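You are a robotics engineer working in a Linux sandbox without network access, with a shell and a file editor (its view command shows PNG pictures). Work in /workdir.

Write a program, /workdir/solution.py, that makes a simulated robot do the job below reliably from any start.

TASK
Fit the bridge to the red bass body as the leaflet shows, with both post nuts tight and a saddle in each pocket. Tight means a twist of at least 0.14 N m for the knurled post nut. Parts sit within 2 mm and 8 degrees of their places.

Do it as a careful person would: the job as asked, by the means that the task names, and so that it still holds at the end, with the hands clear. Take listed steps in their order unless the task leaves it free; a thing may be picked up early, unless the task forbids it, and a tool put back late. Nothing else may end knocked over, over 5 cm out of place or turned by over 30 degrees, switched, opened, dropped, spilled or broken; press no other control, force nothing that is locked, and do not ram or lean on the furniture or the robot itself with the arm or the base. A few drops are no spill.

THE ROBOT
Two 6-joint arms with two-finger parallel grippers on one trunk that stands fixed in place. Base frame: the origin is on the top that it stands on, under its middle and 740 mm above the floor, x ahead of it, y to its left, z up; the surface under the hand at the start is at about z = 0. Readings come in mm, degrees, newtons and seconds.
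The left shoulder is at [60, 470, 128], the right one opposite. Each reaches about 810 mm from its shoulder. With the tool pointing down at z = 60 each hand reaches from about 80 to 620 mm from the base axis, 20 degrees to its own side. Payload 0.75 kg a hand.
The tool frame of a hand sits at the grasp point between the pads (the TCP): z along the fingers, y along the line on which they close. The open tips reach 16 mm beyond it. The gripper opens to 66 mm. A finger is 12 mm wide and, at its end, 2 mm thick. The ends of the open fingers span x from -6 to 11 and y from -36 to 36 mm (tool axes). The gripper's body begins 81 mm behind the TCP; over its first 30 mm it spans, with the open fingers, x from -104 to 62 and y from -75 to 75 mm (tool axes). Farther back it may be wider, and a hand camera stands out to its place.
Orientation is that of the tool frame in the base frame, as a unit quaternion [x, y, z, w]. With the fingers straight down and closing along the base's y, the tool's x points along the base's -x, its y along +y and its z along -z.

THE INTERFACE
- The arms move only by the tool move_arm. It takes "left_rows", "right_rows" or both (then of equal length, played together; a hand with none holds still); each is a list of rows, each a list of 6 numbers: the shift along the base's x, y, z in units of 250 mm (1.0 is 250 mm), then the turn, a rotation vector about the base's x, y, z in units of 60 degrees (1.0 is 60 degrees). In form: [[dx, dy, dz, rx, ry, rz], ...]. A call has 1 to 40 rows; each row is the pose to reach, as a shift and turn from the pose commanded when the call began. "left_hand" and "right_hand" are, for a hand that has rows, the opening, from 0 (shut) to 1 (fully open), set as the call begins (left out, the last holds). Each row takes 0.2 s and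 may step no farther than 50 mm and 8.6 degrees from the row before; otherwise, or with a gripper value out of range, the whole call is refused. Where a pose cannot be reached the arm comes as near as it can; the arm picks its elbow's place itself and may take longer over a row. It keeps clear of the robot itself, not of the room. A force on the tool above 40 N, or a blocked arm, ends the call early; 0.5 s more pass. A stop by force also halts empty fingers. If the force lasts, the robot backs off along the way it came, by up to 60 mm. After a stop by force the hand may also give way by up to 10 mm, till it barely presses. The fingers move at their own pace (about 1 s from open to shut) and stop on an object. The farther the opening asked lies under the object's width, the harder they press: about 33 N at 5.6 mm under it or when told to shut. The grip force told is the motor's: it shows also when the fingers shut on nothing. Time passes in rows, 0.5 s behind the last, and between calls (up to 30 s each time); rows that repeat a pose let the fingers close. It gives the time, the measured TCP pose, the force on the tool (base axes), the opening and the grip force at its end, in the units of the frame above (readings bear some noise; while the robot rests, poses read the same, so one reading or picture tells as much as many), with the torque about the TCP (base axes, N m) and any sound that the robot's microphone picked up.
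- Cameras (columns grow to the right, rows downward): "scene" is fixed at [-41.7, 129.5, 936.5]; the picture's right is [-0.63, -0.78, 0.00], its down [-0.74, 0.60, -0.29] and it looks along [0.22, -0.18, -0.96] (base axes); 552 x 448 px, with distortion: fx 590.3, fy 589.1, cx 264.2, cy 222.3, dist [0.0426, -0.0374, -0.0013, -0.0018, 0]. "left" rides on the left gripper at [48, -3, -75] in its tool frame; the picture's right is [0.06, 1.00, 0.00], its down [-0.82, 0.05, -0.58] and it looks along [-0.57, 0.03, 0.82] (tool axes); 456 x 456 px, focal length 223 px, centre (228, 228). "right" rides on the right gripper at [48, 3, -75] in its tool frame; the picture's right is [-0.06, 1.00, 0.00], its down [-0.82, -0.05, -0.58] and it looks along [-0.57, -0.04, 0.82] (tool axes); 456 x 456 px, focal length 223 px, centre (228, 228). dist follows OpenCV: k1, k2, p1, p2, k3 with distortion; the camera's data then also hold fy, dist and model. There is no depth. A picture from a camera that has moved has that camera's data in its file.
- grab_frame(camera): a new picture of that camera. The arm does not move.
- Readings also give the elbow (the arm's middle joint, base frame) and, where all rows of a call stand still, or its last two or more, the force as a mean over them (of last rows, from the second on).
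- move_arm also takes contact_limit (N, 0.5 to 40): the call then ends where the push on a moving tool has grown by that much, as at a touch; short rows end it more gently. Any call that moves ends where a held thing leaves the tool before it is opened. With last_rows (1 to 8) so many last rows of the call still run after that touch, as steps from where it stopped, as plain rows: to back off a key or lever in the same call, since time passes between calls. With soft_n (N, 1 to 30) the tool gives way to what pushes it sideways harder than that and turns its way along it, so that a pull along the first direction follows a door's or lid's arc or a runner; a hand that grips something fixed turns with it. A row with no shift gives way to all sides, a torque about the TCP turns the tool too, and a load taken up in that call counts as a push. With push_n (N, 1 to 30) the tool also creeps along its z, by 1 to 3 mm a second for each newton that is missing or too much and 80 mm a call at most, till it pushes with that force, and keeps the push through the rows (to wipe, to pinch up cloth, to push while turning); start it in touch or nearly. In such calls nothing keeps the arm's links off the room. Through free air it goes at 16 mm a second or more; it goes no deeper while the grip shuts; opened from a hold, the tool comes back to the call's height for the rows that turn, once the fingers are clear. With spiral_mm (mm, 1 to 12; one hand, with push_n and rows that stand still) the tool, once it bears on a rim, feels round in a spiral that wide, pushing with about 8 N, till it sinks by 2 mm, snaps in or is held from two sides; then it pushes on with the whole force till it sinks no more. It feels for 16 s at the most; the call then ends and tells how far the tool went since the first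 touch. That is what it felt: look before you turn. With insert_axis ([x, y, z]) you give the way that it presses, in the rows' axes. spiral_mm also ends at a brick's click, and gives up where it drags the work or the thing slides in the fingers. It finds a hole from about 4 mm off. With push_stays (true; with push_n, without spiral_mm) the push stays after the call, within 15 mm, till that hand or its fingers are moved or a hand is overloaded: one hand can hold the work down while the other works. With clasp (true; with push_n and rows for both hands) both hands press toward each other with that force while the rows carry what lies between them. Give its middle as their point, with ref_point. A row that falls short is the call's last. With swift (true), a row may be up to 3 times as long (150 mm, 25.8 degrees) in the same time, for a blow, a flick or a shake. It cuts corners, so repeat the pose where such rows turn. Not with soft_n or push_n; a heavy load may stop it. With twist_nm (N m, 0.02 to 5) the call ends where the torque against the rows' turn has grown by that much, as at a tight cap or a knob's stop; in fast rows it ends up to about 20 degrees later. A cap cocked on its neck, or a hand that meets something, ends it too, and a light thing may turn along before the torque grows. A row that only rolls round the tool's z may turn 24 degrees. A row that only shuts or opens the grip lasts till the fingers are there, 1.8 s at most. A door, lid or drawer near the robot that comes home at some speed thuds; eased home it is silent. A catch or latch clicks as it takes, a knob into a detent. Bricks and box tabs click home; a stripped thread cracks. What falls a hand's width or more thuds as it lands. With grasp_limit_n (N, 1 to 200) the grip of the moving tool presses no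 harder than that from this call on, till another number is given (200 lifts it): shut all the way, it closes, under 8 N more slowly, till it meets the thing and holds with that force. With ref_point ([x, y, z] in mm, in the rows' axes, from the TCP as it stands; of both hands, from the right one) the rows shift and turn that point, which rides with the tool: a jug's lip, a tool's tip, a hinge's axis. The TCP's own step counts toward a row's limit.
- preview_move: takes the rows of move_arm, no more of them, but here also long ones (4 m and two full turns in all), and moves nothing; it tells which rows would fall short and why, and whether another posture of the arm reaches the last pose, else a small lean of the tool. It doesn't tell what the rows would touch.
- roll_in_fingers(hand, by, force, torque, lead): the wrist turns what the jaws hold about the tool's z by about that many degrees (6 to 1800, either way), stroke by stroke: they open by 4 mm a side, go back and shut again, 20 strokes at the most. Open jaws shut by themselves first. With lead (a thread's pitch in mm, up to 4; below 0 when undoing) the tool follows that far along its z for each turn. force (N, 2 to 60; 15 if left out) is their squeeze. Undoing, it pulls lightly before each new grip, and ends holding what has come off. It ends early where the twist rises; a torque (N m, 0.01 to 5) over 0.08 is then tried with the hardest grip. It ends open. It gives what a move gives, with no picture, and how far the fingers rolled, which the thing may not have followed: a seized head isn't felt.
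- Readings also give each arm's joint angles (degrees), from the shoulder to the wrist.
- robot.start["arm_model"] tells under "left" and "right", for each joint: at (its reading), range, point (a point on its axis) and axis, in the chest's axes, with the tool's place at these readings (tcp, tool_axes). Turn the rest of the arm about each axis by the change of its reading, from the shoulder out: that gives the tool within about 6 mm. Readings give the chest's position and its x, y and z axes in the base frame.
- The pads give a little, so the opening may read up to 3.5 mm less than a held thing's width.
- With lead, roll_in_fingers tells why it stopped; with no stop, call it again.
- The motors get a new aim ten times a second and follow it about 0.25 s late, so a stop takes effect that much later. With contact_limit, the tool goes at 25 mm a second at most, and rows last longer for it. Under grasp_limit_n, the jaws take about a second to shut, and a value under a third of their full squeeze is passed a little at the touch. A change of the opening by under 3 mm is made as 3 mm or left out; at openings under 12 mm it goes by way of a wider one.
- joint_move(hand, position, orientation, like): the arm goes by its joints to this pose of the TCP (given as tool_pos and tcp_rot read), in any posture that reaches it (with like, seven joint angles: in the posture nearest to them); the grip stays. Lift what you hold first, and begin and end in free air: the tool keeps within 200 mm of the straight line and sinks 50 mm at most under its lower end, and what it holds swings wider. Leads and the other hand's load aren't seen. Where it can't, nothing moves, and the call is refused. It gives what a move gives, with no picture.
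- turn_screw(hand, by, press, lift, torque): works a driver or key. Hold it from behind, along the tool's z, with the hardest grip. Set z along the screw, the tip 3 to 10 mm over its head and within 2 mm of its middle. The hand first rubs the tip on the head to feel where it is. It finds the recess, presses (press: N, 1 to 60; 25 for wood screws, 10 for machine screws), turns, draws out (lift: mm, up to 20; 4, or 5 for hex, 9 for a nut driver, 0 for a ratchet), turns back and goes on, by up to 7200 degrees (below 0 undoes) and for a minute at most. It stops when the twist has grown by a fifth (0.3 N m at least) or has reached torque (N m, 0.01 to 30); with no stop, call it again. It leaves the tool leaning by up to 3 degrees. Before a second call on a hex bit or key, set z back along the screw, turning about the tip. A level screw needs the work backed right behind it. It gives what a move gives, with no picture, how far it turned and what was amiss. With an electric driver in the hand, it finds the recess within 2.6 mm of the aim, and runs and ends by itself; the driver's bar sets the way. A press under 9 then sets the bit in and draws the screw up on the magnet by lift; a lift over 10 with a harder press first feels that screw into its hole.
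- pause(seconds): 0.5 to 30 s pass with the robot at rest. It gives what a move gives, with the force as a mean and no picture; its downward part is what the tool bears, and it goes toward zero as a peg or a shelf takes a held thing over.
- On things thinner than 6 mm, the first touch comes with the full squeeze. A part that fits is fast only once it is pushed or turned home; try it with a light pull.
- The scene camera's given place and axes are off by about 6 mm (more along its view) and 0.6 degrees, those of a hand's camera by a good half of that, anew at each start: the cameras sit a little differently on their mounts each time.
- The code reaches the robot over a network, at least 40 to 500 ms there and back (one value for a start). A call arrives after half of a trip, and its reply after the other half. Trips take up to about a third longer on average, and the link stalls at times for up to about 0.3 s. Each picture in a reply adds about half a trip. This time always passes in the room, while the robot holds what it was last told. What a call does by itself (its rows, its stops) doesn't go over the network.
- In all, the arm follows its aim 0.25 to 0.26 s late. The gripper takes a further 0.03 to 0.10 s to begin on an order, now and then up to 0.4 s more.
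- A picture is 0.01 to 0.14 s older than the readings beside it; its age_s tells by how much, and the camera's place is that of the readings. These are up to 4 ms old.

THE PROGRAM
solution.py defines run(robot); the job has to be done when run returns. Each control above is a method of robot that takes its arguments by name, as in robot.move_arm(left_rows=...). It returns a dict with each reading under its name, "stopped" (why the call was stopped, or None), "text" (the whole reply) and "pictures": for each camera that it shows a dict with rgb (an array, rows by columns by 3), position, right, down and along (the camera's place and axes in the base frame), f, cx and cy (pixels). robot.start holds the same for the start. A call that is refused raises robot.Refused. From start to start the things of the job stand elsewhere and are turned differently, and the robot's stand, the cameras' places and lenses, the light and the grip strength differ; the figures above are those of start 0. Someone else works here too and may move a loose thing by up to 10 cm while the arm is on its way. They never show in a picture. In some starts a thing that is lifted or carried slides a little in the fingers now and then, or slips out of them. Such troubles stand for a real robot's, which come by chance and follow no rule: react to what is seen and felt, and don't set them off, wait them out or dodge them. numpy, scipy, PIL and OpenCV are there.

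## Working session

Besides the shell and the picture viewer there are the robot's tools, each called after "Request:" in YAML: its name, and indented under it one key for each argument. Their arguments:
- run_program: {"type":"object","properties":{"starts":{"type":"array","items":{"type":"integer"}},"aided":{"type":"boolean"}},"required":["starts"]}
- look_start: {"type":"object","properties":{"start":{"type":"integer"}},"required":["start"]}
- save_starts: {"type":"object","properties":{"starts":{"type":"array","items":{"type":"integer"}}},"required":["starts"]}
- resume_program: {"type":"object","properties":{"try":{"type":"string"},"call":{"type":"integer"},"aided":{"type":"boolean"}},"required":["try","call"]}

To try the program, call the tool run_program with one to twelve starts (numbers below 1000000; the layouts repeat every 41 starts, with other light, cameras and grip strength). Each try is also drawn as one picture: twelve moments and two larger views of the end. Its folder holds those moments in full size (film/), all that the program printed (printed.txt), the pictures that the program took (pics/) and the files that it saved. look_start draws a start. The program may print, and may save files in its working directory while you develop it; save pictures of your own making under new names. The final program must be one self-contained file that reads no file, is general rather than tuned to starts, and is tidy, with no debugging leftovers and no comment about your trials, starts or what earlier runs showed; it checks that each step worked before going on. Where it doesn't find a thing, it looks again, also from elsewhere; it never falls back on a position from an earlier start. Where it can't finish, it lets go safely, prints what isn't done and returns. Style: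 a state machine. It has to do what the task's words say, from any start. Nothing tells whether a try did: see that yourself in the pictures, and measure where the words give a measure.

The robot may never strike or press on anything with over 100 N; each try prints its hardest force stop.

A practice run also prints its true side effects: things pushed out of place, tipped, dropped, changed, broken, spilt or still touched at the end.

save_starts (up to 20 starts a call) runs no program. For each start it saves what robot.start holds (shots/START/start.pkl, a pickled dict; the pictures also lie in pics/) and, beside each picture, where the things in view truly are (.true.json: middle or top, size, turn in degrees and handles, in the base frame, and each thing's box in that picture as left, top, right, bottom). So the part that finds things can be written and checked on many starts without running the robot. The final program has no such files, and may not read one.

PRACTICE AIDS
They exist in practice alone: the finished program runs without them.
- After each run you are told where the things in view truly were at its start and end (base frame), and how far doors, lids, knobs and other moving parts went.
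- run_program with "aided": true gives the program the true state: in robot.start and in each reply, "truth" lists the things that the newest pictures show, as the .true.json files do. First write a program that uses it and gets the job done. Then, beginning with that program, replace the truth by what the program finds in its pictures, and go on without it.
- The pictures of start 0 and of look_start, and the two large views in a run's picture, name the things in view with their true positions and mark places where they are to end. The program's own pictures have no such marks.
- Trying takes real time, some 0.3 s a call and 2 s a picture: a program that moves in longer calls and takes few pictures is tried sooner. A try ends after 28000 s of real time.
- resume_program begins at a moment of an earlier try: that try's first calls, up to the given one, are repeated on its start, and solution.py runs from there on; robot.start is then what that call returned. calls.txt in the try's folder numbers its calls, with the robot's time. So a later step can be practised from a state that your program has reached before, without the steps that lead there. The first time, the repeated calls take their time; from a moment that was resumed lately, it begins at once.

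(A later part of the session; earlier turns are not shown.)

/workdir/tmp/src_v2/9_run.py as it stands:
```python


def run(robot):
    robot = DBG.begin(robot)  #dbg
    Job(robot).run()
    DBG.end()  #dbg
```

```bash
cd /workdir && ls && wc -l src/*.py dev/run.py && cat build.sh && cat dev/run.py && cat src/debug.py
```

```text
__pycache__
build.sh
dev
pics
runs
shots
solution.py
src
start0
tmp
   89 src/1_geometry.py
  412 src/2_vision.py
  205 src/3_arm.py
  148 src/4_world.py
  358 src/5_cell.py
  393 src/6_job.py
    6 src/9_run.py
   94 src/debug.py
   18 dev/run.py
 1723 total
#!/bin/bash
# build.sh [tail-file]: development build;  build.sh final: the clean program
cd /workdir
if [ "$1" = final ]; then cat src/[1-9]_*.py | grep -v '#dbg$' > solution.py
else cat src/[1-8]_*.py src/debug.py > tmp/lib.py; cat tmp/lib.py ${1:-src/9_run.py} > solution.py; fi
python3 -m py_compile solution.py
def run(robot):
    import traceback, contextlib, io
    robot = DBG.begin(robot); out = open('trace.txt', 'w', 1)
    with contextlib.redirect_stdout(out):
        try:
            if RESUME:
                job = DBG.resume(*RESUME, robot); job.survey_, first = job.survey, getattr(job, job.next)
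                def once():
                    del job.survey
                    return first()
                job.survey = once
            else: job = Job(robot)
            job.run()
        except Exception: traceback.print_exc(file=out)
        DBG.end()
    L = open('trace.txt').read().split('\n')
    print('\n'.join([l[:110] for l in L if l.startswith(('Setback', 'Not done'))][:12] + L[-2:]), 'CRASH' * any('Traceback' in l for l in L))
RESUME = None

# ------------------------------------------------------------------ development only
import pickle, os, sys, time
np.set_printoptions(precision=2, suppress=True, linewidth=200)
class Logged:
    def __init__(s, robot): s._r = robot; s.start = robot.start; s.Refused = robot.Refused; s.n = 0; s.log = []
    def __getattr__(s, name):
        if name.startswith('_'): raise AttributeError(name)
        f = getattr(s._r, name)
        def call(**k):
            o = f(**k); s.n += 1
            s.log.append((name, {a: b for a, b in k.items()}, {a: b for a, b in o.items() if a != 'pictures'}))
            if name not in ('grab_frame', 'preview_move') and (o.get('stopped') or name != 'move_arm' or set(k) & {'push_n', 'spiral_mm', 'twist_nm'}):
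                print('   #%d' % s.n, name, {a: b for a, b in k.items() if 'rows' not in a}, 'stopped:', o.get('stopped'), '|', ' '.join(l for l in o['text'].split('\n') if 'sound' in l or 'heard' in l))
            elif 'sound' in o.get('text', ''): print('   #%d' % s.n, 'SOUND', [l for l in o['text'].split('\n') if 'sound' in l])
            return o
        return call
    def __reduce__(s): return (int, (0,))
class Debug:
    robot = None; fits = {}; count = 0; quiet = False
    def note(s, *a):
        if not s.quiet: print('#%d' % (s.robot.n if s.robot else 0), *a)
    def fit(s, view, fit, points, good, shown):
        if len(s.fits) > 1500: del s.fits[next(iter(s.fits))]
        s.fits[id(fit.covariance)] = (fit.covariance, view.project(points), good, shown)
    looks = {}
    def look(s, arm):
        s.looks[s.robot.n] = (arm.side, arm.joints, arm.opening, arm.errors, arm.first_mount, arm.balance)
    def landing(s, arm):
        s.last_landing = between(arm.true_pose(arm.joints), arm.true_pose(arm.aim))
    def show(s, view, fits, name, half=None, sc=None):
        fits = [f for f in ([fits] if isinstance(fits, Fit) else fits) if id(f.covariance) in s.fits]
        U = np.vstack([s.fits[id(f.covariance)][1][s.fits[id(f.covariance)][3]] for f in fits] + [np.zeros((0, 2))])
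        if not len(U): U = np.array([[0, 0], [456, 456.]])
        lo, hi = U.min(0), U.max(0); half = half or int(max(40, (hi - lo).max() / 2 + 15)); c = ((lo + hi) / 2).astype(int)
        sc = 300 / half / 2 * (1.5 if half > 70 else 1)
        im = cv2.copyMakeBorder((255 * (view.rgb[..., ::-1] / 255.) ** .75).astype(np.uint8), half, half, half, half, 0)[c[1]:c[1] + 2 * half, c[0]:c[0] + 2 * half]
        im = cv2.resize(im, None, fx=sc, fy=sc, interpolation=cv2.INTER_CUBIC)
        for f in fits:
            _, uv, good, shown = s.fits[id(f.covariance)]
            for u, g, sh in zip(uv - c + half, good, shown):
                if sh: cv2.circle(im, tuple(np.round(((u + .5) * sc - .5) * 16).astype(int)), 13, (255, 255, 0) if g else (255, 0, 255), -1, cv2.LINE_AA, 4)
        if s.robot is None: s.image = im; return
        os.makedirs('dbg', exist_ok=True); s.count += 1
        cv2.imwrite('dbg/%03d_%s.png' % (s.robot.n, name), im)
    def world(s, job):
        for a in job.arms: print(a.side, 'errors', a.errors)
        print('body', between(job.body.pose, np.eye(4))[PLANAR], 'parts', [(p.kind, *np.round(between(p.pose, np.eye(4))[PLANAR]).astype(int).tolist()) for p in job.parts])
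        print('chi', [(x.arm.side[0] + x.thing.kind[:2], round(float(norm(Calibration.linearise(x)[0])), 1)) for x in job.calibration.sightings if x.thing.kind == 'body' or norm(Calibration.linearise(x)[0]) > 2])
        h = job.terrain.height; im = cv2.applyColorMap((255 * np.sqrt(np.minimum(h, 265) / 265)).astype(np.uint8), cv2.COLORMAP_VIRIDIS)
        im = cv2.resize(im.transpose(1, 0, 2)[::-1], None, fx=2, fy=2, interpolation=cv2.INTER_NEAREST)
        for p in job.parts:
            for x, y, z, r in carried(p.pose, part_hull(p.kind)):
                cv2.circle(im, (int((x + 100) / 2), int((480 - y) / 2)), int(r / 2), {'bar': (255, 255, 255), 'nut': (0, 0, 255), 'saddle': (0, 255, 255)}[p.kind], -1)
        cv2.imwrite('terrain.png', im)
    def state(s, job, state):
        print('#%d' % s.robot.n, '==', state.__name__, job.slots.index(job.slot) if job.slot else '')
        job.next = state.__name__
        s.checkpoint(job, job.next)
    def checkpoint(s, job, name):
        import copy
        j = copy.copy(job)
        if j.terrain is not None:
            j.terrain = copy.copy(j.terrain); j.terrain.distance = None
        os.makedirs('ck', exist_ok=True)
        class P(pickle.Pickler):
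            def persistent_id(self, o):
                return o.__name__ if isinstance(o, type) and globals().get(o.__name__) is o and o.__module__ == __name__ else None
        import gzip
        with gzip.open('ck/%03d_%s.pkl' % (s.robot.n, name), 'wb', 1) as f: P(f, protocol=1).dump(j)
    def load(s, path, robot=None):
        import gzip
        class U(pickle.Unpickler):
            def persistent_load(self, name): return globals()[name]
        with gzip.open(path, 'rb') as f: j = U(f).load()
        if j.terrain.built and j.body: j.terrain.build(j.body.pose, j.slots)
        j.robot = robot
        for a in j.arms: a.robot = robot
        return j
    def truth(s, job):
        T = s.robot.log[-1][2].get('truth') if s.robot else None
        if not T: return ''
        bar = [t for t in T if t['name'] == 'bridge bar']; c = job.fitter.tool[:3, 3]
        t = min(T, key=lambda t: norm(np.array(t['centre']) - c))
        return 'TRUE', t['centre'], t['yaw'], t['tilt']
    def resume(s, run, call, robot):
        import glob
        robot.n = call
        return s.load(sorted(glob.glob('/workdir/runs/%s/ck/%03d_*.pkl' % (run, call)), key=os.path.getmtime)[-1], robot)
    def begin(s, robot):
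        s.robot = Logged(robot); s.t0 = time.time(); return s.robot
    def end(s):
        pickle.dump((s.robot.start, s.robot.log, s.looks), open('log.pkl', 'wb')); print('calls', s.robot.n, 'real s', round(time.time() - s.t0), 'cpu', round(time.process_time()))
DBG = Debug()
```

```bash
cd /workdir && cat src/1_geometry.py src/2_vision.py
```

```text
"""Fits the bridge to the bass body: the bar onto the posts, both nuts tight, four saddles in.

Lengths are in mm and angles in degrees.  A pose is a 4 x 4 matrix; a twist is a shift followed
by a rotation vector, both in the base's axes.  The arms' readings are some degrees off, so each
arm is calibrated from its own pictures, and every grasp and fit is steered by the hand's camera.
"""
from collections import Counter, namedtuple
from itertools import islice, product

import cv2
import numpy as np
from scipy import ndimage
from scipy.spatial.transform import Rotation


class Setback(Exception):
    """A step did not work; the state machine decides how to go on."""


# ------------------------------------------------------------------ poses

def pose(position=(0, 0, 0), axes=np.eye(3)):
    T = np.eye(4)
    T[:3, :3], T[:3, 3] = axes, position
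    return T


def rotation(vector):
    return cv2.Rodrigues(np.radians(np.asarray(vector, float)))[0]


def turn(x=0., y=0., z=0.):
    return pose(axes=rotation([x, y, z]))


def shift(x=0., y=0., z=0.):
    return pose([x, y, z])


def lying(x, y, yaw):
    """The pose of a thing that stands on the table."""
    return shift(x, y) @ turn(z=yaw)


def flattened(T):
    return lying(*T[:2, 3], yaw_of(T))


def inverse(T):
    return pose(-T[:3, :3].T @ T[:3, 3], T[:3, :3].T)


def moved(T, twist):
    return pose(T[:3, 3] + twist[:3], rotation(twist[3:]) @ T[:3, :3])


def between(A, B):
    """The twist that takes pose B to pose A."""
    spin = Rotation.from_matrix(A[:3, :3] @ B[:3, :3].T).as_rotvec(degrees=True)
    return np.r_[A[:3, 3] - B[:3, 3], spin]


def placed(T, points):
    return np.asarray(points) @ T[:3, :3].T + T[:3, 3]


def yaw_of(T):
    return np.degrees(np.arctan2(T[1, 0], T[0, 0]))


def tilt_of(T):
    return np.degrees(np.arccos(np.clip(T[2, 2], -1, 1)))


def wrapped(angle, period=360):
    return (angle + period / 2) % period - period / 2


def norm(v):
    return np.linalg.norm(v, axis=-1)


def nearest_rotation(columns):
    u, _, v = np.linalg.svd(np.array(columns, float).T)
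    return u @ v


DOWN = turn(y=180)


# ------------------------------------------------------------------ pictures

class View:
    """A hand camera's picture, white-balanced by the table, with the fingers masked out."""

    def __init__(self, picture, arm):
        self.arm, self.joints, self.opening = arm, arm.joints, arm.opening
        self.focal = picture['f']
        self.centre = np.array([picture['cx'], picture['cy']]) - 0.5
        self.rgb = picture['rgb']  #dbg
        image = cv2.GaussianBlur(picture['rgb'].astype(np.float32), (0, 0), 0.7)
        tint = self.tints(image)
        green = (tint.max(axis=2) < -0.06) & (tint.mean(axis=2) < -0.13) & (image[..., 1] > 40)
        if green.mean() > 0.08:
            red, blue = np.exp(np.array(TABLE_TINT) - np.median(tint[green], axis=0))
            arm.balance = np.array([red, 1, blue], np.float32)
        self.image = image * arm.balance
        self.refresh()

    @staticmethod
    def tints(image):
        """Log ratios of red and of blue to green."""
        return np.log((image[..., ::2] + 4) / (image[..., 1:2] + 4))

    def refresh(self):
        """Takes over the arm's newest calibration."""
        self.tool = self.arm.true_pose(self.joints)
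        self.pose = self.tool @ self.arm.mount
        hidden = np.zeros(self.image.shape[:2], np.uint8)
        for side in (1, -1):
            back, tip, front, heel, far = self.project(placed(self.tool, finger_corners(side, self.opening)))
            outline = [back + 6 * (far - back), back, tip, front, front + 6 * (heel - front)]
            cv2.fillPoly(hidden, [np.round(outline).astype(np.int32)], 1)
        self.hidden = cv2.dilate(hidden, np.ones((5, 5), np.uint8)) > 0

    def cover(self, points):
        """Masks out a convex solid with these corners."""
        outline = cv2.convexHull(np.round(self.project(points)).astype(np.int32))
        covered = cv2.fillConvexPoly(np.zeros(self.hidden.shape, np.uint8), outline, 1)
        self.hidden |= cv2.dilate(covered, np.ones((5, 5), np.uint8)) > 0

    def project(self, points):
        local = placed(inverse(self.pose), points)
        return local[..., :2] / np.maximum(local[..., 2:], 1e-3) * self.focal + self.centre

    def on_level(self, pixels, height):
        flat = (np.asarray(pixels, float) - self.centre) / self.focal
        rays = np.concatenate([flat, np.ones_like(flat[..., :1])], axis=-1) @ self.pose[:3, :3].T
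        return self.pose[:3, 3] + rays * (height - self.pose[2, 3]) / np.minimum(rays[..., 2:], -1e-3)

    def sample(self, pixels, image=None):
        pixels = pixels.astype(np.float32)
        return cv2.remap(self.image if image is None else image, pixels[..., 0], pixels[..., 1],
                         cv2.INTER_CUBIC, borderMode=cv2.BORDER_REPLICATE)

    def lookup(self, mask, pixels, border=3):
        """The mask at these pixels; False beyond the picture."""
        size = np.array(mask.shape[::-1])
        index = np.round(np.clip(pixels, -1, size)).astype(int)
        inside = ((index >= border) & (index < size - border)).all(axis=-1)
        index = np.clip(index, 0, size - 1)
        return inside & mask[index[..., 1], index[..., 0]]

    def shows(self, pixels):
        return self.lookup(~self.hidden, pixels)

    def colours(self):
        """Masks of the table, of brass, of the red body and of what is black, grey or white."""
        red, blue = np.moveaxis(self.tints(cv2.GaussianBlur(self.image, (0, 0), 0.6)), 2, 0)
        table = (red + blue < -0.24) & (red < -0.05) & (blue > -0.5)
        brass = (blue < -0.5) & (red < 0.6)
        grey = ~table & (np.abs(red) < 0.3) & (np.abs(blue) < 0.33)
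        return Colours(*(mask & ~self.hidden for mask in (table, brass, red > 0.6, grey)))


Colours = namedtuple('Colours', 'table brass red grey')
TABLE_TINT = (-0.2, -0.22)

# ------------------------------------------------------------------ edge models
# An edge point is a row: place, tangent, outward direction, and the colour weights whose sum
# falls on the way out (all zero: any change of colour).

ANY = np.zeros(3)
LIGHT = np.array([0.3, 0.55, 0.15])


def segment(a, b, outward, colour, step=1.5, margin=0.1):
    a, b = np.asarray(a, float), np.asarray(b, float)
    count = max(1, int(round(norm(b - a) / step)))
    share = margin + (1 - 2 * margin) * (np.arange(count) + 0.5) / count
    rest = np.r_[(b - a) / norm(b - a), outward, colour]
    return np.c_[a + share[:, None] * (b - a), np.tile(rest, (count, 1))]


def circle(centre, radius, colour, count=16):
    angle = (np.arange(count) + 0.5) * 2 * np.pi / count
    out = np.c_[np.cos(angle), np.sin(angle), np.zeros(count)]
    return np.c_[np.asarray(centre) + radius * out, np.cross([0, 0, 1], out), out, np.tile(colour, (count, 1))]


def facing(edges, eye):
    return edges[((eye - edges[:, :3]) * edges[:, 6:9]).sum(axis=1) > 0]


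def finger_corners(side, opening):
    """Corners of a finger's outline in the tool frame: three at the tip, two farther back."""
    corners = np.array([[8.54, 1.72, TIP], [8.3, 0, TIP], [-1.4, 0, TIP], [-17.9, 4.64, -30], [15.8, 17.4, -20]])
    corners[:, 1] = side * (corners[:, 1] + opening / 2)
    return corners


def finger_edges(opening):
    edges = []
    for side in (1, -1):
        back, tip, front, heel, far = finger_corners(side, opening)
        edges += [segment(tip, front, [0, -side, 0], -LIGHT, 1.2, 0.15),
                  segment(front, heel, [0, -side, 0], -LIGHT, 2), segment(back, far, [1, 0, 0], -LIGHT, 1.7)]
    return np.vstack(edges)


TIP = 15.9                                  # the fingers' ends along the tool's z
STRINGS = (np.arange(4) - 1.5) * 19
# The body's frame: on the table under the middle between the posts, x from post to post,
# y away from the neck.
FERRULES = np.array([[x, 41.7, 40.9] for x in STRINGS])
POLES = np.array([[x, y, 48.4] for y in (-75.4, -160.4) for x in STRINGS])
POSTS = (50, -50)
BODY_TOP, WHEEL_TOP, POST_TOP = 40., 47., 65.
BAR_TOP, POCKET_DEPTH = 10., 4.
POCKETS = np.c_[STRINGS, -STRINGS * 2 / 19]
NUT_RADIUS, NUT_TOP = 8.8, 9.
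SADDLE_END = 7.1
SADDLE_PROFILE = np.array([[6.15, 0], [6.15, 12.6], [1.05, 15.15], [-1.05, 15.15], [-6.15, 12.6], [-6.15, 0]])

BODY_EDGES = np.vstack([circle(c, 2.05, -LIGHT, 12) for c in FERRULES] + [circle(c, 3.95, LIGHT) for c in POLES])


def bar_outline(height=BAR_TOP):
    edges = []
    for side in (1, -1):
        edges += [segment([-54, 14 * side, height], [54, 14 * side, height], [0, side, 0], LIGHT, 2.5, 0),
                  segment([63 * side, -5, height], [63 * side, 5, height], [side, 0, 0], LIGHT, 2, 0)]
        for across in (1, -1):
            arc = circle([54 * side, 5 * across, height], 9, LIGHT, 20)
            edges.append(arc[(arc[:, 6] * side > 0) & (arc[:, 7] * across > 0)])
    return np.vstack(edges)


def pocket_rim(x, y):
    middle, half = np.array([x, y, BAR_TOP]), np.array([7.4, 6.4, 0])
    return np.vstack([segment(middle + half * (out - along), middle + half * (out + along), out, -LIGHT, 2.2, 0.12)
                      for out in np.array([[1, 0, 0], [-1, 0, 0], [0, 1, 0], [0, -1, 0]])
                      for along in [np.cross([0, 0, 1], out)]])


BAR_EDGES = np.vstack([bar_outline()] + [circle([x, 0, BAR_TOP], 3.2, -LIGHT, 14) for x in POSTS]
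                      + [pocket_rim(*pocket) for pocket in POCKETS])


def nut_edges(eye):
    side = np.cross([0, 0, 1], eye) / (norm(eye[:2]) + 1e-9)
    edges = [segment(NUT_RADIUS * out, NUT_RADIUS * out + [0, 0, NUT_TOP], out, ANY, 2) for out in (side, -side)]
    for z, seen in ((0, eye[2] < -15), (NUT_TOP, eye[2] > NUT_TOP + 15)):
        rim = circle([0, 0, z], NUT_RADIUS, ANY, 36)
        edges += [rim, circle([0, 0, z], 3.35, ANY, 14)] if seen else [facing(rim, eye)]
    return np.vstack(edges)


def saddle_edges(eye):
    """The edges of the saddle, a prism with a ridge along its x, that the eye can see."""
    edges, following = [], np.roll(SADDLE_PROFILE, -1, axis=0)
    seen = ((eye[1:] - SADDLE_PROFILE) * (following - SADDLE_PROFILE)[:, ::-1] * [1, -1]).sum(axis=1) > 0
    for i, (a, b) in enumerate(zip(SADDLE_PROFILE, following)):
        edges += [segment([end, *a], [end, *b], [end, 0, 0], ANY, 1, 0.12) for end in (SADDLE_END, -SADDLE_END)
                  if seen[i] or eye[0] / end > 1]
        if seen[i] != seen[i - 1] or (i in (1, 4) and seen[i]):
            edges.append(segment([SADDLE_END, *a], [-SADDLE_END, *a], [0, 0, 1], ANY, 1.2, 0.08))
    return np.vstack(edges)


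EDGES = {'body': lambda eye: BODY_EDGES, 'bar': lambda eye: BAR_EDGES, 'nut': nut_edges, 'saddle': saddle_edges}
CORNERS = {'bar': np.array([[x, y, z] for x in (63, -63) for y in (14, -14) for z in (0, BAR_TOP)]),
           'nut': np.vstack([circle([0, 0, z], NUT_RADIUS, ANY)[:, :3] for z in (0, NUT_TOP)]),
           'saddle': np.array([[x, y, z] for x in (SADDLE_END, -SADDLE_END) for y, z in SADDLE_PROFILE])}
MIDDLE = {'bar': shift(z=5), 'nut': shift(z=4.5), 'saddle': shift(z=7)}
# the ways in which a part can lie on a flat surface, upright first, with the turns about z that differ
RESTS = {'bar': [(turn(), [0])], 'nut': [(turn(), [0]), (turn(x=90), range(0, 180, 20))],
         'saddle': [(turn(), range(0, 180, 20))] + [(rest, range(0, 360, 20))
                                                    for rest in (turn(x=90), turn(y=90), turn(x=153.4))]}


def middle_of(kind, X):
    return (X @ MIDDLE[kind])[:3, 3]


def resting(kind, attitude, x=0., y=0., level=0.):
    """The pose of a part with this attitude that has its middle over (x, y) and its lowest corner on the level."""
    X = attitude @ inverse(MIDDLE[kind])
    return shift(x, y, level - placed(X, CORNERS[kind])[:, 2].min()) @ X


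# ------------------------------------------------------------------ fitting a model to a picture

Fit = namedtuple('Fit', 'pose covariance matched share')


def find_edges(view, X, edges, reach):
    """For each edge point: where its edge lies in the picture, the normal, the strength, and if it shows."""
    points = placed(X, edges[:, :3])
    pixels = view.project(points)
    along = view.project(points + 0.2 * edges[:, 3:6] @ X[:3, :3].T) - pixels
    outward = view.project(points + 0.02 * edges[:, 6:9] @ X[:3, :3].T) - pixels
    normal = np.c_[along[:, 1], -along[:, 0]] / (norm(along)[:, None] + 1e-9)
    normal *= np.where((normal * outward).sum(axis=1) < 0, -1, 1)[:, None]
    steps = np.arange(-reach - 1, reach + 1.01, 0.5)
    profile = view.sample(pixels[:, None] + steps[:, None] * normal[:, None])
    fall, colour = profile[:, :-2] - profile[:, 2:], edges[:, None, 9:]
    fall = np.where(colour.any(axis=2), (fall * colour).sum(axis=2), norm(fall) / 1.7)
    before, here, after, steps = fall[:, :-2], fall[:, 1:-1], fall[:, 2:], steps[2:-2]
    peaks = np.where((here >= before) & (here > after), here, 0)
    best = np.arange(len(edges)), np.argmax(peaks * np.exp(-0.5 * (steps / reach) ** 2), axis=1)
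    bend = np.minimum(before[best] - 2 * here[best] + after[best], -1e-6)
    offset = steps[best[1]] + np.clip(0.25 * (before[best] - after[best]) / bend, -0.5, 0.5)
    found = pixels + offset[:, None] * normal
    shown = view.shows(pixels)
    return found, normal, peaks[best] * (shown & view.shows(found)), shown


def pixel_slopes(view, X, points, normal):
    """How far points move along their normals in the picture for a twist of the pose X."""
    local = placed(inverse(view.pose), points)
    depth = np.maximum(local[:, 2:], 1)
    slope = np.c_[normal, -(normal * local[:, :2]).sum(axis=1, keepdims=True) / depth] * view.focal / depth
    slope = slope @ view.pose[:3, :3].T
    return np.c_[slope, np.radians(np.cross(points - X[:3, 3], slope))]


def fit_edges(view, model, expected, spread, start=None, reaches=(4, 3, 2, 1.5, 1.5), frame=np.eye(4)):
    """Robustly fits a model's edges.  `spread` is the doubt in the expected pose, along and about the frame's axes."""
    axes = np.kron(np.eye(2), frame[:3, :3])
    X, prior = expected if start is None else start, axes / np.square(spread) @ axes.T
    for reach in reaches:
        edges = model(placed(inverse(X), view.pose[:3, 3]))
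        found, normal, strength, shown = find_edges(view, X, edges, reach)
        trust = np.clip((strength - 2) / 6, 0, 1)
        for stage in (1, 2, 3):
            points = placed(X, edges[:, :3])
            miss = ((found - view.project(points)) * normal).sum(axis=1)
            slopes = pixel_slopes(view, X, points, normal)
            weight = 4 * trust / (1 + (miss / max(0.45, 0.45 * reach / stage)) ** 2) ** 2
            normal_matrix = slopes.T @ (slopes * weight[:, None]) + prior
            X = moved(X, np.linalg.solve(normal_matrix, slopes.T @ (weight * miss) - prior @ between(X, expected)))
    good = (trust > 0.2) & (np.abs(miss) < 0.7)
    fit = Fit(X, np.linalg.inv(normal_matrix), int(good.sum()), good.sum() / max(shown.sum(), 1))
    DBG.fit(view, fit, points, good, shown)  #dbg
    return fit


def quality(fit):
    return fit.matched * fit.share


def best_fit(view, model, starts, spread):
    return max((fit_edges(view, model, X, spread) for X in starts), key=quality)


# ------------------------------------------------------------------ finding things in a picture

def ring_kernel(radius):
    middle = int(radius + 1)
    kernel = np.zeros((2 * middle + 1, 2 * middle + 1), np.uint8)
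    angle = np.arange(12) * np.pi / 6
    kernel[tuple(np.round(middle + radius * np.array([np.sin(angle), np.cos(angle)])).astype(int))] = 1
    return kernel


def find_marks(view):
    """Pixels of light spots on dark (the pickups' poles) and of dark spots in light rings (the ferrules)."""
    green, brightest = np.log(np.maximum(view.image[..., 1], 0) + 12), view.image.max(axis=2)
    poles = ferrules = np.zeros_like(green)
    for radius in (3, 4.2, 6, 8.5, 12, 17):
        around = np.log(cv2.dilate(brightest, ring_kernel(radius)) + 12)
        poles = np.maximum(poles, cv2.GaussianBlur(green, (0, 0), radius / 5) - around)
        around = cv2.erode(green, ring_kernel(0.55 * radius))
        ferrules = np.maximum(ferrules, around - cv2.GaussianBlur(green, (0, 0), radius / 10))
    return [cv2.connectedComponentsWithStats(((score > least) & ~view.hidden).astype(np.uint8))[3][1:]
            for score, least in ((poles, 0.35), (ferrules, 0.2))]


def rows_of_marks(view, pixels, height):
    """Poses of rows of marks that are spaced like the strings (one inner mark may be missing)."""
    spots = view.on_level(pixels, height)[:, :2]
    for i, j in zip(*np.nonzero(np.abs(norm(spots[:, None] - spots) - 57) < 11)):
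        inner = spots[i] + np.array([[1 / 3], [2 / 3]]) * (spots[j] - spots[i])
        if norm(spots[:, None] - inner).min() < 1.5:
            along = spots[j] - spots[i]
            yield lying(*(spots[i] + spots[j]) / 2, np.degrees(np.arctan2(along[1], along[0])))


def find_body(view, spread, expected):
    """The body's pose from its poles and ferrules, wherever it lies in the picture; or None.

    The poles alone don't tell which way round it lies, so they only serve near the expected pose.
    """
    poles, ferrules = find_marks(view)
    on_red = cv2.blur(view.colours().red.astype(np.float32), (101, 101)) > 0.05
    poles, ferrules = poles[view.lookup(on_red, poles)], ferrules[view.lookup(on_red, ferrules)]
    if len(poles) < 3:
        return None
    marks, found = np.vstack([POLES, FERRULES]), np.vstack([poles, ferrules])
    unlike = 1e3 * ((np.arange(len(marks)) < len(POLES))[:, None] != (np.arange(len(found)) < len(poles)))
    prior, best, best_score = np.diag(1 / np.square(spread, dtype=float)), None, 6.5
    for guess in [row @ shift(y=-y) for row in rows_of_marks(view, poles, POLES[0, 2]) for y in POLES[::4, 1]]:
        X = guess
        for tolerance in (2, 14, 8, 4, 2):
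            points = placed(X, marks)
            pixels = view.project(points)
            gaps = norm(pixels[:, None] - found) + unlike
            near = gaps.min(axis=1) < 1 + tolerance * view.focal / norm(points - view.pose[:3, 3])
            miss = (found[gaps.argmin(axis=1)] - pixels)[near].T.ravel()
            slopes = np.vstack([pixel_slopes(view, X, points[near], np.tile(n, (near.sum(), 1))) for n in np.eye(2)])
            X = moved(X, np.linalg.solve(slopes.T @ slopes + prior, slopes.T @ miss - prior @ between(X, guess)))
        twist = between(X, guess)
        score = near.sum() - 0.1 * twist @ prior @ twist
        familiar = expected is not None and norm((X - expected)[:2, 3]) < 60 and X[:3, 0] @ expected[:3, 0] > 0.9
        if score > best_score and near[:4].any() and (near[8:].sum() > 1 or familiar):
            best, best_score = X, score
    return best


def find_parts(view):
    """Kind and rough pose of the loose parts on the table, and the mask of the table with these parts."""
    colours, parts = view.colours(), []
    clear = colours.table.copy()
    for mask, kinds in ((colours.brass, ('saddle',)), (colours.grey, ('nut', 'bar'))):
        mask = cv2.morphologyEx(mask.astype(np.uint8), cv2.MORPH_OPEN if len(kinds) > 1 else cv2.MORPH_CLOSE,
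                                np.ones((3, 3), np.uint8))
        for contour in cv2.findContours(mask, cv2.RETR_EXTERNAL, cv2.CHAIN_APPROX_NONE)[0]:
            if len(contour) < 10:
                continue
            blob = cv2.drawContours(np.zeros_like(mask), [contour], 0, 1, -1)
            rim = cv2.dilate(blob, np.ones((9, 9), np.uint8)) > cv2.dilate(blob, np.ones((5, 5), np.uint8))
            middle = view.on_level(np.argwhere(blob).mean(axis=0)[::-1], 7)
            ray = middle - view.pose[:3, 3]
            steep = -ray[2] / norm(ray)
            apart = colours.table[rim].mean() > (0.45 if steep > 0.85 or len(contour) > 150 else 0.7)
            if steep < 0.5 or norm(ray) > 560 or not apart or not view.shows(contour[:, 0]).all():
                continue
            outline = view.on_level(contour[:, 0], 7)[:, :2].astype(np.float32)
            size = np.sqrt(cv2.contourArea(outline) * steep) + norm(ray) / view.focal
            centre, sides, angle = cv2.minAreaRect(outline)
            long, short = max(sides), min(sides)
            darker = np.median(view.image[blob > 0, 1]) < 0.9 * np.median(view.image[rim, 1])
            if 'saddle' in kinds and 10 < size < 21 and long * steep < 30:
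                parts.append(('saddle', lying(*middle[:2], 0)))
            elif 'nut' in kinds and 11.5 < size < 21 and long * steep < 26 and darker:
                parts.append(('nut', lying(*middle[:2], 0)))
            elif 'bar' in kinds and 108 < long < 146 and 20 < short < 44 and not darker:
                rough = lying(*centre, angle + 90 * (sides[1] > sides[0]))
                fit = fit_edges(view, EDGES['bar'], rough, [8, 8, 4, 1, 1, 5], reaches=(5, 4, 3, 2, 1.5))
                if fit.share < 0.55:
                    continue
                parts.append(('bar', lying(*view.on_level(view.project(placed(fit.pose, [0, 0, 7])), 7)[:2],
                                           yaw_of(fit.pose))))
            else:
                continue
            clear |= cv2.dilate(blob, np.ones((7, 7), np.uint8)) > 0
    return parts, clear



def likely_spots(view, kind, spots):
    """Rough poses, among these spots, at which a patch has the part's colour and shape on any background."""
    colours, bright = view.colours(), view.image.max(axis=2)
    dark = bright < 0.6 * cv2.blur(bright, (61, 61))
    mask = {'bar': colours.grey & ~dark, 'nut': dark & ~colours.red & ~view.hidden, 'saddle': colours.brass}[kind]
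    if kind == 'bar':
        inner, outer = (np.array([[x, y, 0] for x in range(-56, 57, 16) for y in (-half, half)]) for half in (10, 22))
        outer, yaws = np.r_[outer, [[x, y, 0] for x in (-72, 72) for y in (-8, 0, 8)]], range(0, 180, 5)
    else:
        inner, outer, yaws = circle([0, 0, 0], 5, ANY, 8)[:, :3], circle([0, 0, 0], 15, ANY, 12)[:, :3], [0]

    def covered(points, yaw):
        return view.lookup(mask, view.project(spots[:, None] + placed(turn(z=yaw), points))).mean(axis=1)

    scores = np.array([covered(inner, yaw) - covered(outer, yaw) for yaw in yaws])
    for _ in range(6):
        yaw, spot = np.unravel_index(scores.argmax(), scores.shape)
        if scores[yaw, spot] < 0.4:
            return
        yield shift(*spots[spot]) @ turn(z=yaws[yaw])
        scores[:, norm(spots - spots[spot]) < 9] = 0


def fit_fallen(view, kind, spot, levels):
    """Fits a part whose middle shows at this spot, whichever way up it lies on whichever of these levels."""
    pixel, fits = view.project(spot[:3, 3]), []
    for level in levels:
        x, y, _ = view.on_level(pixel, level + MIDDLE[kind][2, 3] + 1)
        for tipped, (rest, yaws) in enumerate(RESTS[kind]):
            starts = [resting(kind, turn(z=yaw_of(spot) + yaw) @ rest, x, y, level) for yaw in yaws]
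            fit = best_fit(view, EDGES[kind], starts, [4, 4, 1.5, 0.5, 0.5, 15])
            fits.append((fit.share - 0.06 * bool(tipped), fit))
            if not tipped and level > 0:
                starts = [shift(*view.on_level(pixel, level + 7 + rise)) @ turn(z=yaw_of(fit.pose) + yaw, y=0) @ turn(y=dip)
                          @ inverse(MIDDLE[kind]) for rise in (0, 6) for dip in (0, 10, -10) for yaw in (0, 3, -3)]
                fit = max((fit_edges(view, EDGES[kind], X, [4, 4, 4, 10, 10, 10], reaches=(6, 4, 3, 2, 1.5, 1.5))
                           for X in starts), key=quality)
                fits.append((fit.share - 0.1, fit))
    DBG.note('fallen', kind, [(round(float(f.share), 2), f.matched) for _, f in fits])  #dbg
    return max((entry for entry in fits), key=lambda entry: entry[0] * (entry[1].matched >= 25))[1]
```

```bash
cd /workdir && cat src/3_arm.py src/4_world.py
```

```text
# ------------------------------------------------------------------ the arms

ROW_UNITS = np.array([250] * 3 + [60] * 3)
FULL_OPENING = 66.
STICTION = np.array([0.2, 0.8, 0.4, 0.4, 0.45, 0.4])       # how far each joint's aim may be off before it moves
FINGERTIPS = shift(z=TIP)


class Arm:
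    """One arm with its hand camera.

    `joints` are the angles as read, `aim` those at which it would rest without friction.  `errors`
    holds the joints' offsets, the shoulder's shift and a twist of the camera about the fingertips.
    """

    def __init__(self, robot, side):
        self.robot, self.side = robot, side
        model, picture = robot.start['arm_model'][side], robot.start['pictures'][side]
        used = [i for i, (low, high) in enumerate(model['range']) if high > low]
        chest = np.array(robot.start['chest position'])
        self.home, self.limits = np.array(model['at'])[used], np.array(model['range'])[used]
        self.pivots, self.axes = np.array(model['point'])[used] + chest, np.array(model['axis'])[used]
        self.axes /= norm(self.axes)[:, None]
        self.home_pose = pose(chest + model['tcp'], nearest_rotation(model['tool_axes']))
        self.shoulder = self.pivots[1]
        self.span = norm(np.diff(self.pivots[[1, 2, 4]], axis=0)).sum()
        self.wrist = placed(inverse(self.home_pose), self.pivots[4])
        self.clockwise = np.sign(self.axes[5] @ self.home_pose[:3, 2])
        self.errors, self.balance = np.zeros(15), np.ones(3, np.float32)
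        self.joints = self.home
        self.take(robot.start)
        self.aim, self.trim = self.joints, np.zeros(6)
        self.commanded = self.command(self.aim)
        camera = pose(picture['position'], nearest_rotation([picture[key] for key in ('right', 'down', 'along')]))
        self.first_mount = inverse(self.chain(self.joints)[0]) @ camera

    # kinematics

    def chain(self, q):
        """The tool's pose and each joint's axis and pivot at the angles q."""
        R, t, axes, pivots = np.eye(3), np.zeros(3), [], []
        for axis, pivot, angle in zip(self.axes, self.pivots, q - self.home):
            axes.append(R @ axis)
            pivots.append(R @ pivot + t)
            R = R @ rotation(axis * angle)
            t = pivots[-1] - R @ pivot
        return pose(t, R) @ self.home_pose, np.array(axes), np.array(pivots)

    @staticmethod
    def twists(axes, pivots, point):
        """The twist at a point for one degree about each axis, as columns."""
        return np.vstack([np.radians(np.cross(axes, point - pivots)).T, axes.T])

    def converge(self, T, q):
        for _ in range(40):
            reached, axes, pivots = self.chain(q)
            miss = between(T, reached)
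            if np.abs(miss).max() < 1e-3:
                break
            J = self.twists(axes, pivots, reached[:3, 3])
            step = np.linalg.solve(J.T @ J + 1e-4 * np.eye(6), J.T @ miss)
            q = q + step * min(1, 15 / np.abs(step[:5]).max())
        return q, np.abs(miss).max() < 0.01

    def true_pose(self, q):
        return shift(*self.errors[6:9]) @ self.chain(q + self.errors[:6])[0]

    @property
    def tool(self):
        return self.true_pose(self.joints)

    @property
    def mount(self):
        return moved(FINGERTIPS, self.errors[9:]) @ inverse(FINGERTIPS) @ self.first_mount

    def stretch(self, T):
        """How far short of a straight arm the tool's pose T is."""
        return self.span - norm(placed(T, self.wrist) - self.errors[6:9] - self.shoulder)

    def in_reach(self, T):
        """T, leant about the fingertips as far as it takes to reach it."""
        axis = np.cross(T[:3, 3] - self.shoulder, [0, 0, 1])
        for lean in np.arange(0, 12, 0.25):
            leant = moved(T @ FINGERTIPS, np.r_[0, 0, 0, lean * axis / norm(axis)]) @ inverse(FINGERTIPS)
            if self.stretch(leant) > 9:
                break
        return leant

    def solve(self, T, near=None):
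        """The joint angles that truly put the tool at T, or None."""
        if not 4 < self.stretch(T) < 400:
            return None
        seed = (self.home if near is None else near).copy()
        if near is None:
            was, now = (p[:2] - self.shoulder[:2] for p in (self.pivots[4], placed(T, self.wrist)))
            seed[0] += self.axes[0, 2] * np.degrees(np.arctan2(was[0] * now[1] - was[1] * now[0], was @ now))
        q, reached = self.converge(shift(*-self.errors[6:9]) @ T, seed + self.errors[:6])
        q = q - self.errors[:6]
        if near is None:
            q = wrapped(q)
        within = (q > self.limits[:, 0] + 2).all() and (q < self.limits[:, 1] - 2).all()
        return q if reached and within and abs(q[3]) < 75 and q[4] > 15 else None

    def sag(self, q):
        """How far the joints give under the arm's weight."""
        T, axes, pivots = self.chain(q)
        elbow, wrist, tool = (np.cross(axes, point - pivots)[:, 2] / -1000 for point in (pivots[2], pivots[4], T[:3, 3]))
        return np.array([0, 2.5 * elbow[1] - 0.8 * wrist[1] + 2.1 * tool[1], 3 * wrist[2] - 1.5 * tool[2],
                         3.5 * tool[3], 3.5 * tool[4], 0])

    def command(self, q):
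        """The pose to command so that the arm rests at the angles q."""
        return self.chain(q - self.sag(q) + self.trim)[0]

    # talking to the robot

    def take(self, reply):
        self.reply = reply
        axes = Rotation.from_quat(reply[self.side + '_tcp_rot']).as_matrix()
        seed = np.delete(reply[self.side + '_joint angles'], 2)
        self.joints = self.converge(pose(reply[self.side + '_tool_pos'], axes), seed)[0]
        self.opening = reply[self.side + '_width']
        return reply

    def look(self):
        picture = self.robot.grab_frame(camera=self.side)['pictures'][self.side]
        DBG.look(self)  #dbg
        return View(picture, self)

    def play(self, aims, opening=None, **options):
        """Moves through these aims.  Returns why the robot stopped early, or None."""
        if opening is not None:
            options[self.side + '_hand'] = opening / FULL_OPENING
        for first in range(0, len(aims), 40):
            batch = aims[first:first + 40]
            rows = [(between(self.command(q), self.commanded) / ROW_UNITS).tolist() for q in batch]
            reply = self.take(self.robot.move_arm(**{self.side + '_rows': rows}, **options))
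            if reply['stopped']:
                self.aim, self.trim, self.commanded = self.joints, self.sag(self.joints), self.chain(self.joints)[0]
                return reply['stopped']
            self.aim, self.commanded = batch[-1], self.command(batch[-1])
        return None

    def follow(self, aims, **options):
        stopped = self.play(aims, **options)
        if stopped:
            raise Setback(f'the {self.side} arm: {stopped}')

    # motions

    def sweep(self, start, goal, pace=1.):
        """Aims on the straight way in joint space."""
        fine = start + np.linspace(0, 1, 9)[:, None] * (goal - start)
        poses = [self.chain(q)[0] for q in fine]
        steps = np.array([between(A, B) for A, B in zip(poses[1:], poses)])
        count = int(np.ceil(8 * max(norm(steps[:, :3]).max() / 30, norm(steps[:, 3:]).max() / 7, 1e-3) / pace))
        return list(start + np.linspace(0, 1, count + 1)[1:, None] * (goal - start))

    def line(self, T, step=6.):
        """Aims on the straight way of the tool to T."""
        start, q, aims = self.true_pose(self.aim), self.aim, []
        way = between(T, start)
        count = int(np.ceil(max(norm(way[:3]) / step, norm(way[3:]) / 4, 1e-3)))
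        for share in np.linspace(0, 1, count + 1)[1:]:
            q = self.solve(moved(start, share * way), q)
            if q is None:
                raise Setback('a pose is out of reach')
            aims.append(q)
        return aims

    def settle(self, aims, rows=26, lead=True, trust=1., **options):
        """Follows the aims and ends with a fading shake, so that friction leaves no joint behind."""
        swing = norm((self.chain(aims[-1] + STICTION)[0] - self.chain(aims[-1] - STICTION)[0])[:3, 3])
        size = np.r_[np.full(len(aims), 1.2 if lead else 0), np.linspace(min(1.8, 48 / swing), 0, rows)]
        aims = list(aims) + [aims[-1]] * rows
        self.follow([q + STICTION * s * (-1) ** i for i, (q, s) in enumerate(zip(aims, size))], **options)
        DBG.landing(self)  #dbg
        learnt = trust * (self.joints - self.aim)
        self.aim, self.trim = self.aim + learnt, self.trim - learnt

    def glide(self, T, **options):
        self.settle(self.line(T), **options)

    def land(self, T, tolerance, tries=5):
        """Glides to T until the readings put the tool there."""
        for attempt in range(tries):
            self.glide(T, trust=0.5)
            DBG.note('  land', between(self.tool, T))  #dbg
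            if (np.abs(between(self.tool, T)) < tolerance * (1 + 0.2 * attempt)).all():
                break

    @property
    def rolled(self):
        return self.clockwise * self.aim[5]

    def roll(self, angle, step=20., **options):
        """Turns the last joint to this angle, counted clockwise."""
        goal = np.r_[self.aim[:5], self.clockwise * angle]
        count = int(np.ceil(abs(angle - self.rolled) / step + 1e-6))
        return self.play(list(np.linspace(self.aim, goal, count + 1)[1:]) + [goal] * 2, **options)

    def set_fingers(self, opening, **options):
        self.play([self.aim] * 5, opening, **options)


# ------------------------------------------------------------------ what is known of the table

class Thing:
    """The body or a loose part.  `tried` are the tool's poses in which taking it came to nothing."""

    def __init__(self, kind, X):
        self.kind, self.pose, self.tried, self.fallen = kind, X, [], False

    @property
    def middle(self):
        return middle_of(self.kind, self.pose)


Sighting = namedtuple('Sighting', 'arm joints thing local root')
ARM_DOUBT = np.array([2, 1, 1, 5, 2, 4] + [2, 2, 2] + [0.15, 0.15, 0.4, 0.25, 0.25, 0.25])
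SIGHTING_DOUBT = np.array([0.3, 0.3, 0.3, 0.12, 0.12, 0.12])
PLANAR = [0, 1, 5]                          # the parts of a twist that leave a thing flat on the table


class Calibration:
    """Finds both arms' errors, and the things' poses, that explain all sightings best."""

    def __init__(self, arms):
        self.arms, self.sightings = arms, []

    def add(self, view, thing, X, root):
        self.sightings.append(Sighting(view.arm, view.joints, thing, inverse(view.pose) @ X, root))

    def add_pose(self, view, thing, fit):
        far = max(1, norm(fit.pose[:3, 3] - view.pose[:3, 3]) / 200)
        covariance = fit.covariance + np.diag((far * SIGHTING_DOUBT) ** 2)
        self.add(view, thing, fit.pose, np.linalg.inv(np.linalg.cholesky(covariance)))

    def add_bearing(self, view, thing, X, doubt):
        across = np.linalg.svd((placed(X, [0, 0, 7]) - view.pose[:3, 3])[None])[2][1:]
        self.add(view, thing, X, np.c_[across / doubt, np.zeros((2, 3))])

    def solve(self):
        things = list(dict.fromkeys(sighting.thing for sighting in self.sightings))
        for rounds_left in range(4, -1, -1):
            stiffness = np.r_[np.tile(ARM_DOUBT ** -2, 2), np.full(3 * len(things), 1e-4)]
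            matrix = np.diag(stiffness)
            pull = -stiffness * np.r_[self.arms[0].errors, self.arms[1].errors, np.zeros(3 * len(things))]
            for sighting in self.sightings:
                miss, slopes = self.linearise(sighting)
                index = np.r_[15 * self.arms.index(sighting.arm) + np.arange(15),
                              30 + 3 * things.index(sighting.thing) + np.arange(3)]
                weight = 1 / (1 + miss @ miss / (16 * 6 ** rounds_left))
                matrix[np.ix_(index, index)] += weight * slopes.T @ slopes
                pull[index] -= weight * slopes.T @ miss
            step = np.linalg.solve(matrix, pull)
            for arm, change in zip(self.arms, step[:30].reshape(2, 15)):
                arm.errors = arm.errors + change
            for thing, (x, y, yaw) in zip(things, step[30:].reshape(-1, 3)):
                thing.pose = moved(thing.pose, np.array([x, y, 0, 0, 0, yaw]))

    @staticmethod
    def linearise(sighting):
        arm = sighting.arm
        tool, axes, pivots = arm.chain(sighting.joints + arm.errors[:6])
        seen = tool @ arm.mount @ sighting.local
        slopes = np.c_[arm.twists(axes, pivots, seen[:3, 3]), np.eye(6)[:, :3],
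                       np.vstack([tool[:3, :3], np.zeros((3, 3))]),
                       arm.twists(tool[:3, :3].T, (tool @ FINGERTIPS)[:3, 3], seen[:3, 3]), -np.eye(6)[:, PLANAR]]
        miss = between(shift(*arm.errors[6:9]) @ seen, sighting.thing.pose)
        return sighting.root @ miss, sighting.root @ slopes


def hand_hull(opening):
    """Spheres (x, y, z, radius in the tool frame) that stand for the fingers, the gripper and the wrist."""
    back = np.array([0, 10, 22, 36, 50, 65, 80.])
    fingers = [[x, side * (opening / 2 + y), TIP - b, 0] for b in back for side in (1, -1)
               for x in (-1.4 - 0.36 * b, 3.5, 8.5 + 0.2 * b) for y in (0.1 * b, 1.7 + 0.44 * b)]
    gripper = [[x, y, z, 0] for x in np.linspace(-104, 62, 6) for y in np.linspace(-75, 75, 5) for z in (-81, -111)]
    return np.array(fingers + gripper + [[55, 0, -85, 25], [0, 0, -150, 50], [0, 0, -200, 50]])


def part_hull(kind):
    if kind == 'bar':
        return np.array([[x, y, 4, 7] for x in np.linspace(-56, 56, 11) for y in (-7, 7)])
    return np.array([[0, 0, 7, 10.]])


class Terrain:
    """Distances to all that stands on the table, from where the pictures show bare table."""

    CELL = 4.
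    CORNER = np.array([-100., -480., 0.])
    CELLS = np.stack(np.mgrid[:200, :240, :1], axis=-1)[:, :, 0] * CELL + CORNER

    def __init__(self):
        self.bare, self.built = np.zeros(self.CELLS.shape[:2], bool), False
        self.height = self.distance = None

    def add(self, view, clear):
        near = norm(self.CELLS - view.pose[:3, 3]) < 2.1 * view.pose[2, 3]
        self.bare |= view.lookup(clear, view.project(self.CELLS)) & near

    def build(self, body, slots):
        cells = self.CELLS
        taken = ndimage.maximum_filter(ndimage.minimum_filter(~self.bare, 3), 3)
        x, y, _ = np.moveaxis(placed(inverse(body), cells), 2, 0)
        on_body = (np.abs(x) < 156) & (y > -355) & (y < 94)
        tall = ~ndimage.binary_opening(self.bare, np.ones((3, 3))) & ~on_body
        tall = ndimage.maximum_filter(ndimage.minimum_filter(tall, 27), 27)
        tall |= np.maximum.accumulate(tall & (cells[..., 0] > body[0, 3] + 120), axis=0)
        run = np.cumsum(tall, axis=0)
        run -= np.maximum.accumulate(np.where(tall, 0, run), axis=0)
        height = self.height = np.where(taken, np.where(on_body, BODY_TOP, 28.), 0)
        height[tall] = np.minimum(265, 10 + 2.05 * self.CELL * run[tall])       # a leaflet leans back
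        height[norm(cells) < 50] = 40
        height[norm(cells) < 28] = 400                                          # the robot's own mast
        blocks = [(0, row, 47, 20, POLES[0, 2]) for row in POLES[::4, 1]]
        blocks += [block for post in POSTS for block in ((post, 0, 9, 9, WHEEL_TOP), (post, 0, 4, 4, POST_TOP))]
        blocks += [(*slot.pose[:2, 3], *CORNERS[slot.kind].max(axis=0) + [0, 0, slot.pose[2, 3]])
                   for slot in slots if slot.filled]
        for middle_x, middle_y, half_x, half_y, top in blocks:
            inside = (np.abs(x - middle_x) < half_x) & (np.abs(y - middle_y) < half_y)
            height[inside] = np.maximum(height[inside], top)
        solid = np.arange(72) * self.CELL + 1 < height[..., None]
        distance = ndimage.distance_transform_edt(~solid) - ndimage.distance_transform_edt(solid)
        self.distance, self.built = (self.CELL * (distance - 0.5 * np.sign(distance))).astype(np.float32), True

    def around(self, point, radius):
        """The points of the surface within this distance of a point, seen from above."""
        near = norm((self.CELLS - point)[..., :2]) < radius
        return np.c_[self.CELLS[near][:, :2], self.height[near]]

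    def clearance(self, spheres, parts=()):
        """The least gap between these spheres and the terrain or the parts."""
        index = (spheres[:, :3] - self.CORNER) / self.CELL
        gap = (ndimage.map_coordinates(self.distance, index.T, order=1, mode='nearest') - spheres[:, 3]).min()
        low = spheres[spheres[:, 2] < 100]
        for part in parts if len(low) else ():
            other = carried(part.pose, part_hull(part.kind))
            gap = min(gap, (norm(low[:, None, :3] - other[:, :3]) - low[:, 3:] - other[:, 3]).min())
        return gap


def carried(T, spheres):
    return np.c_[placed(T, spheres[:, :3]), spheres[:, 3]]


def crowding(gap, wanted=9.):
    """The cost of coming this near to something."""
    return max(0, wanted - gap) + 5 * max(0, 2 - gap)
```

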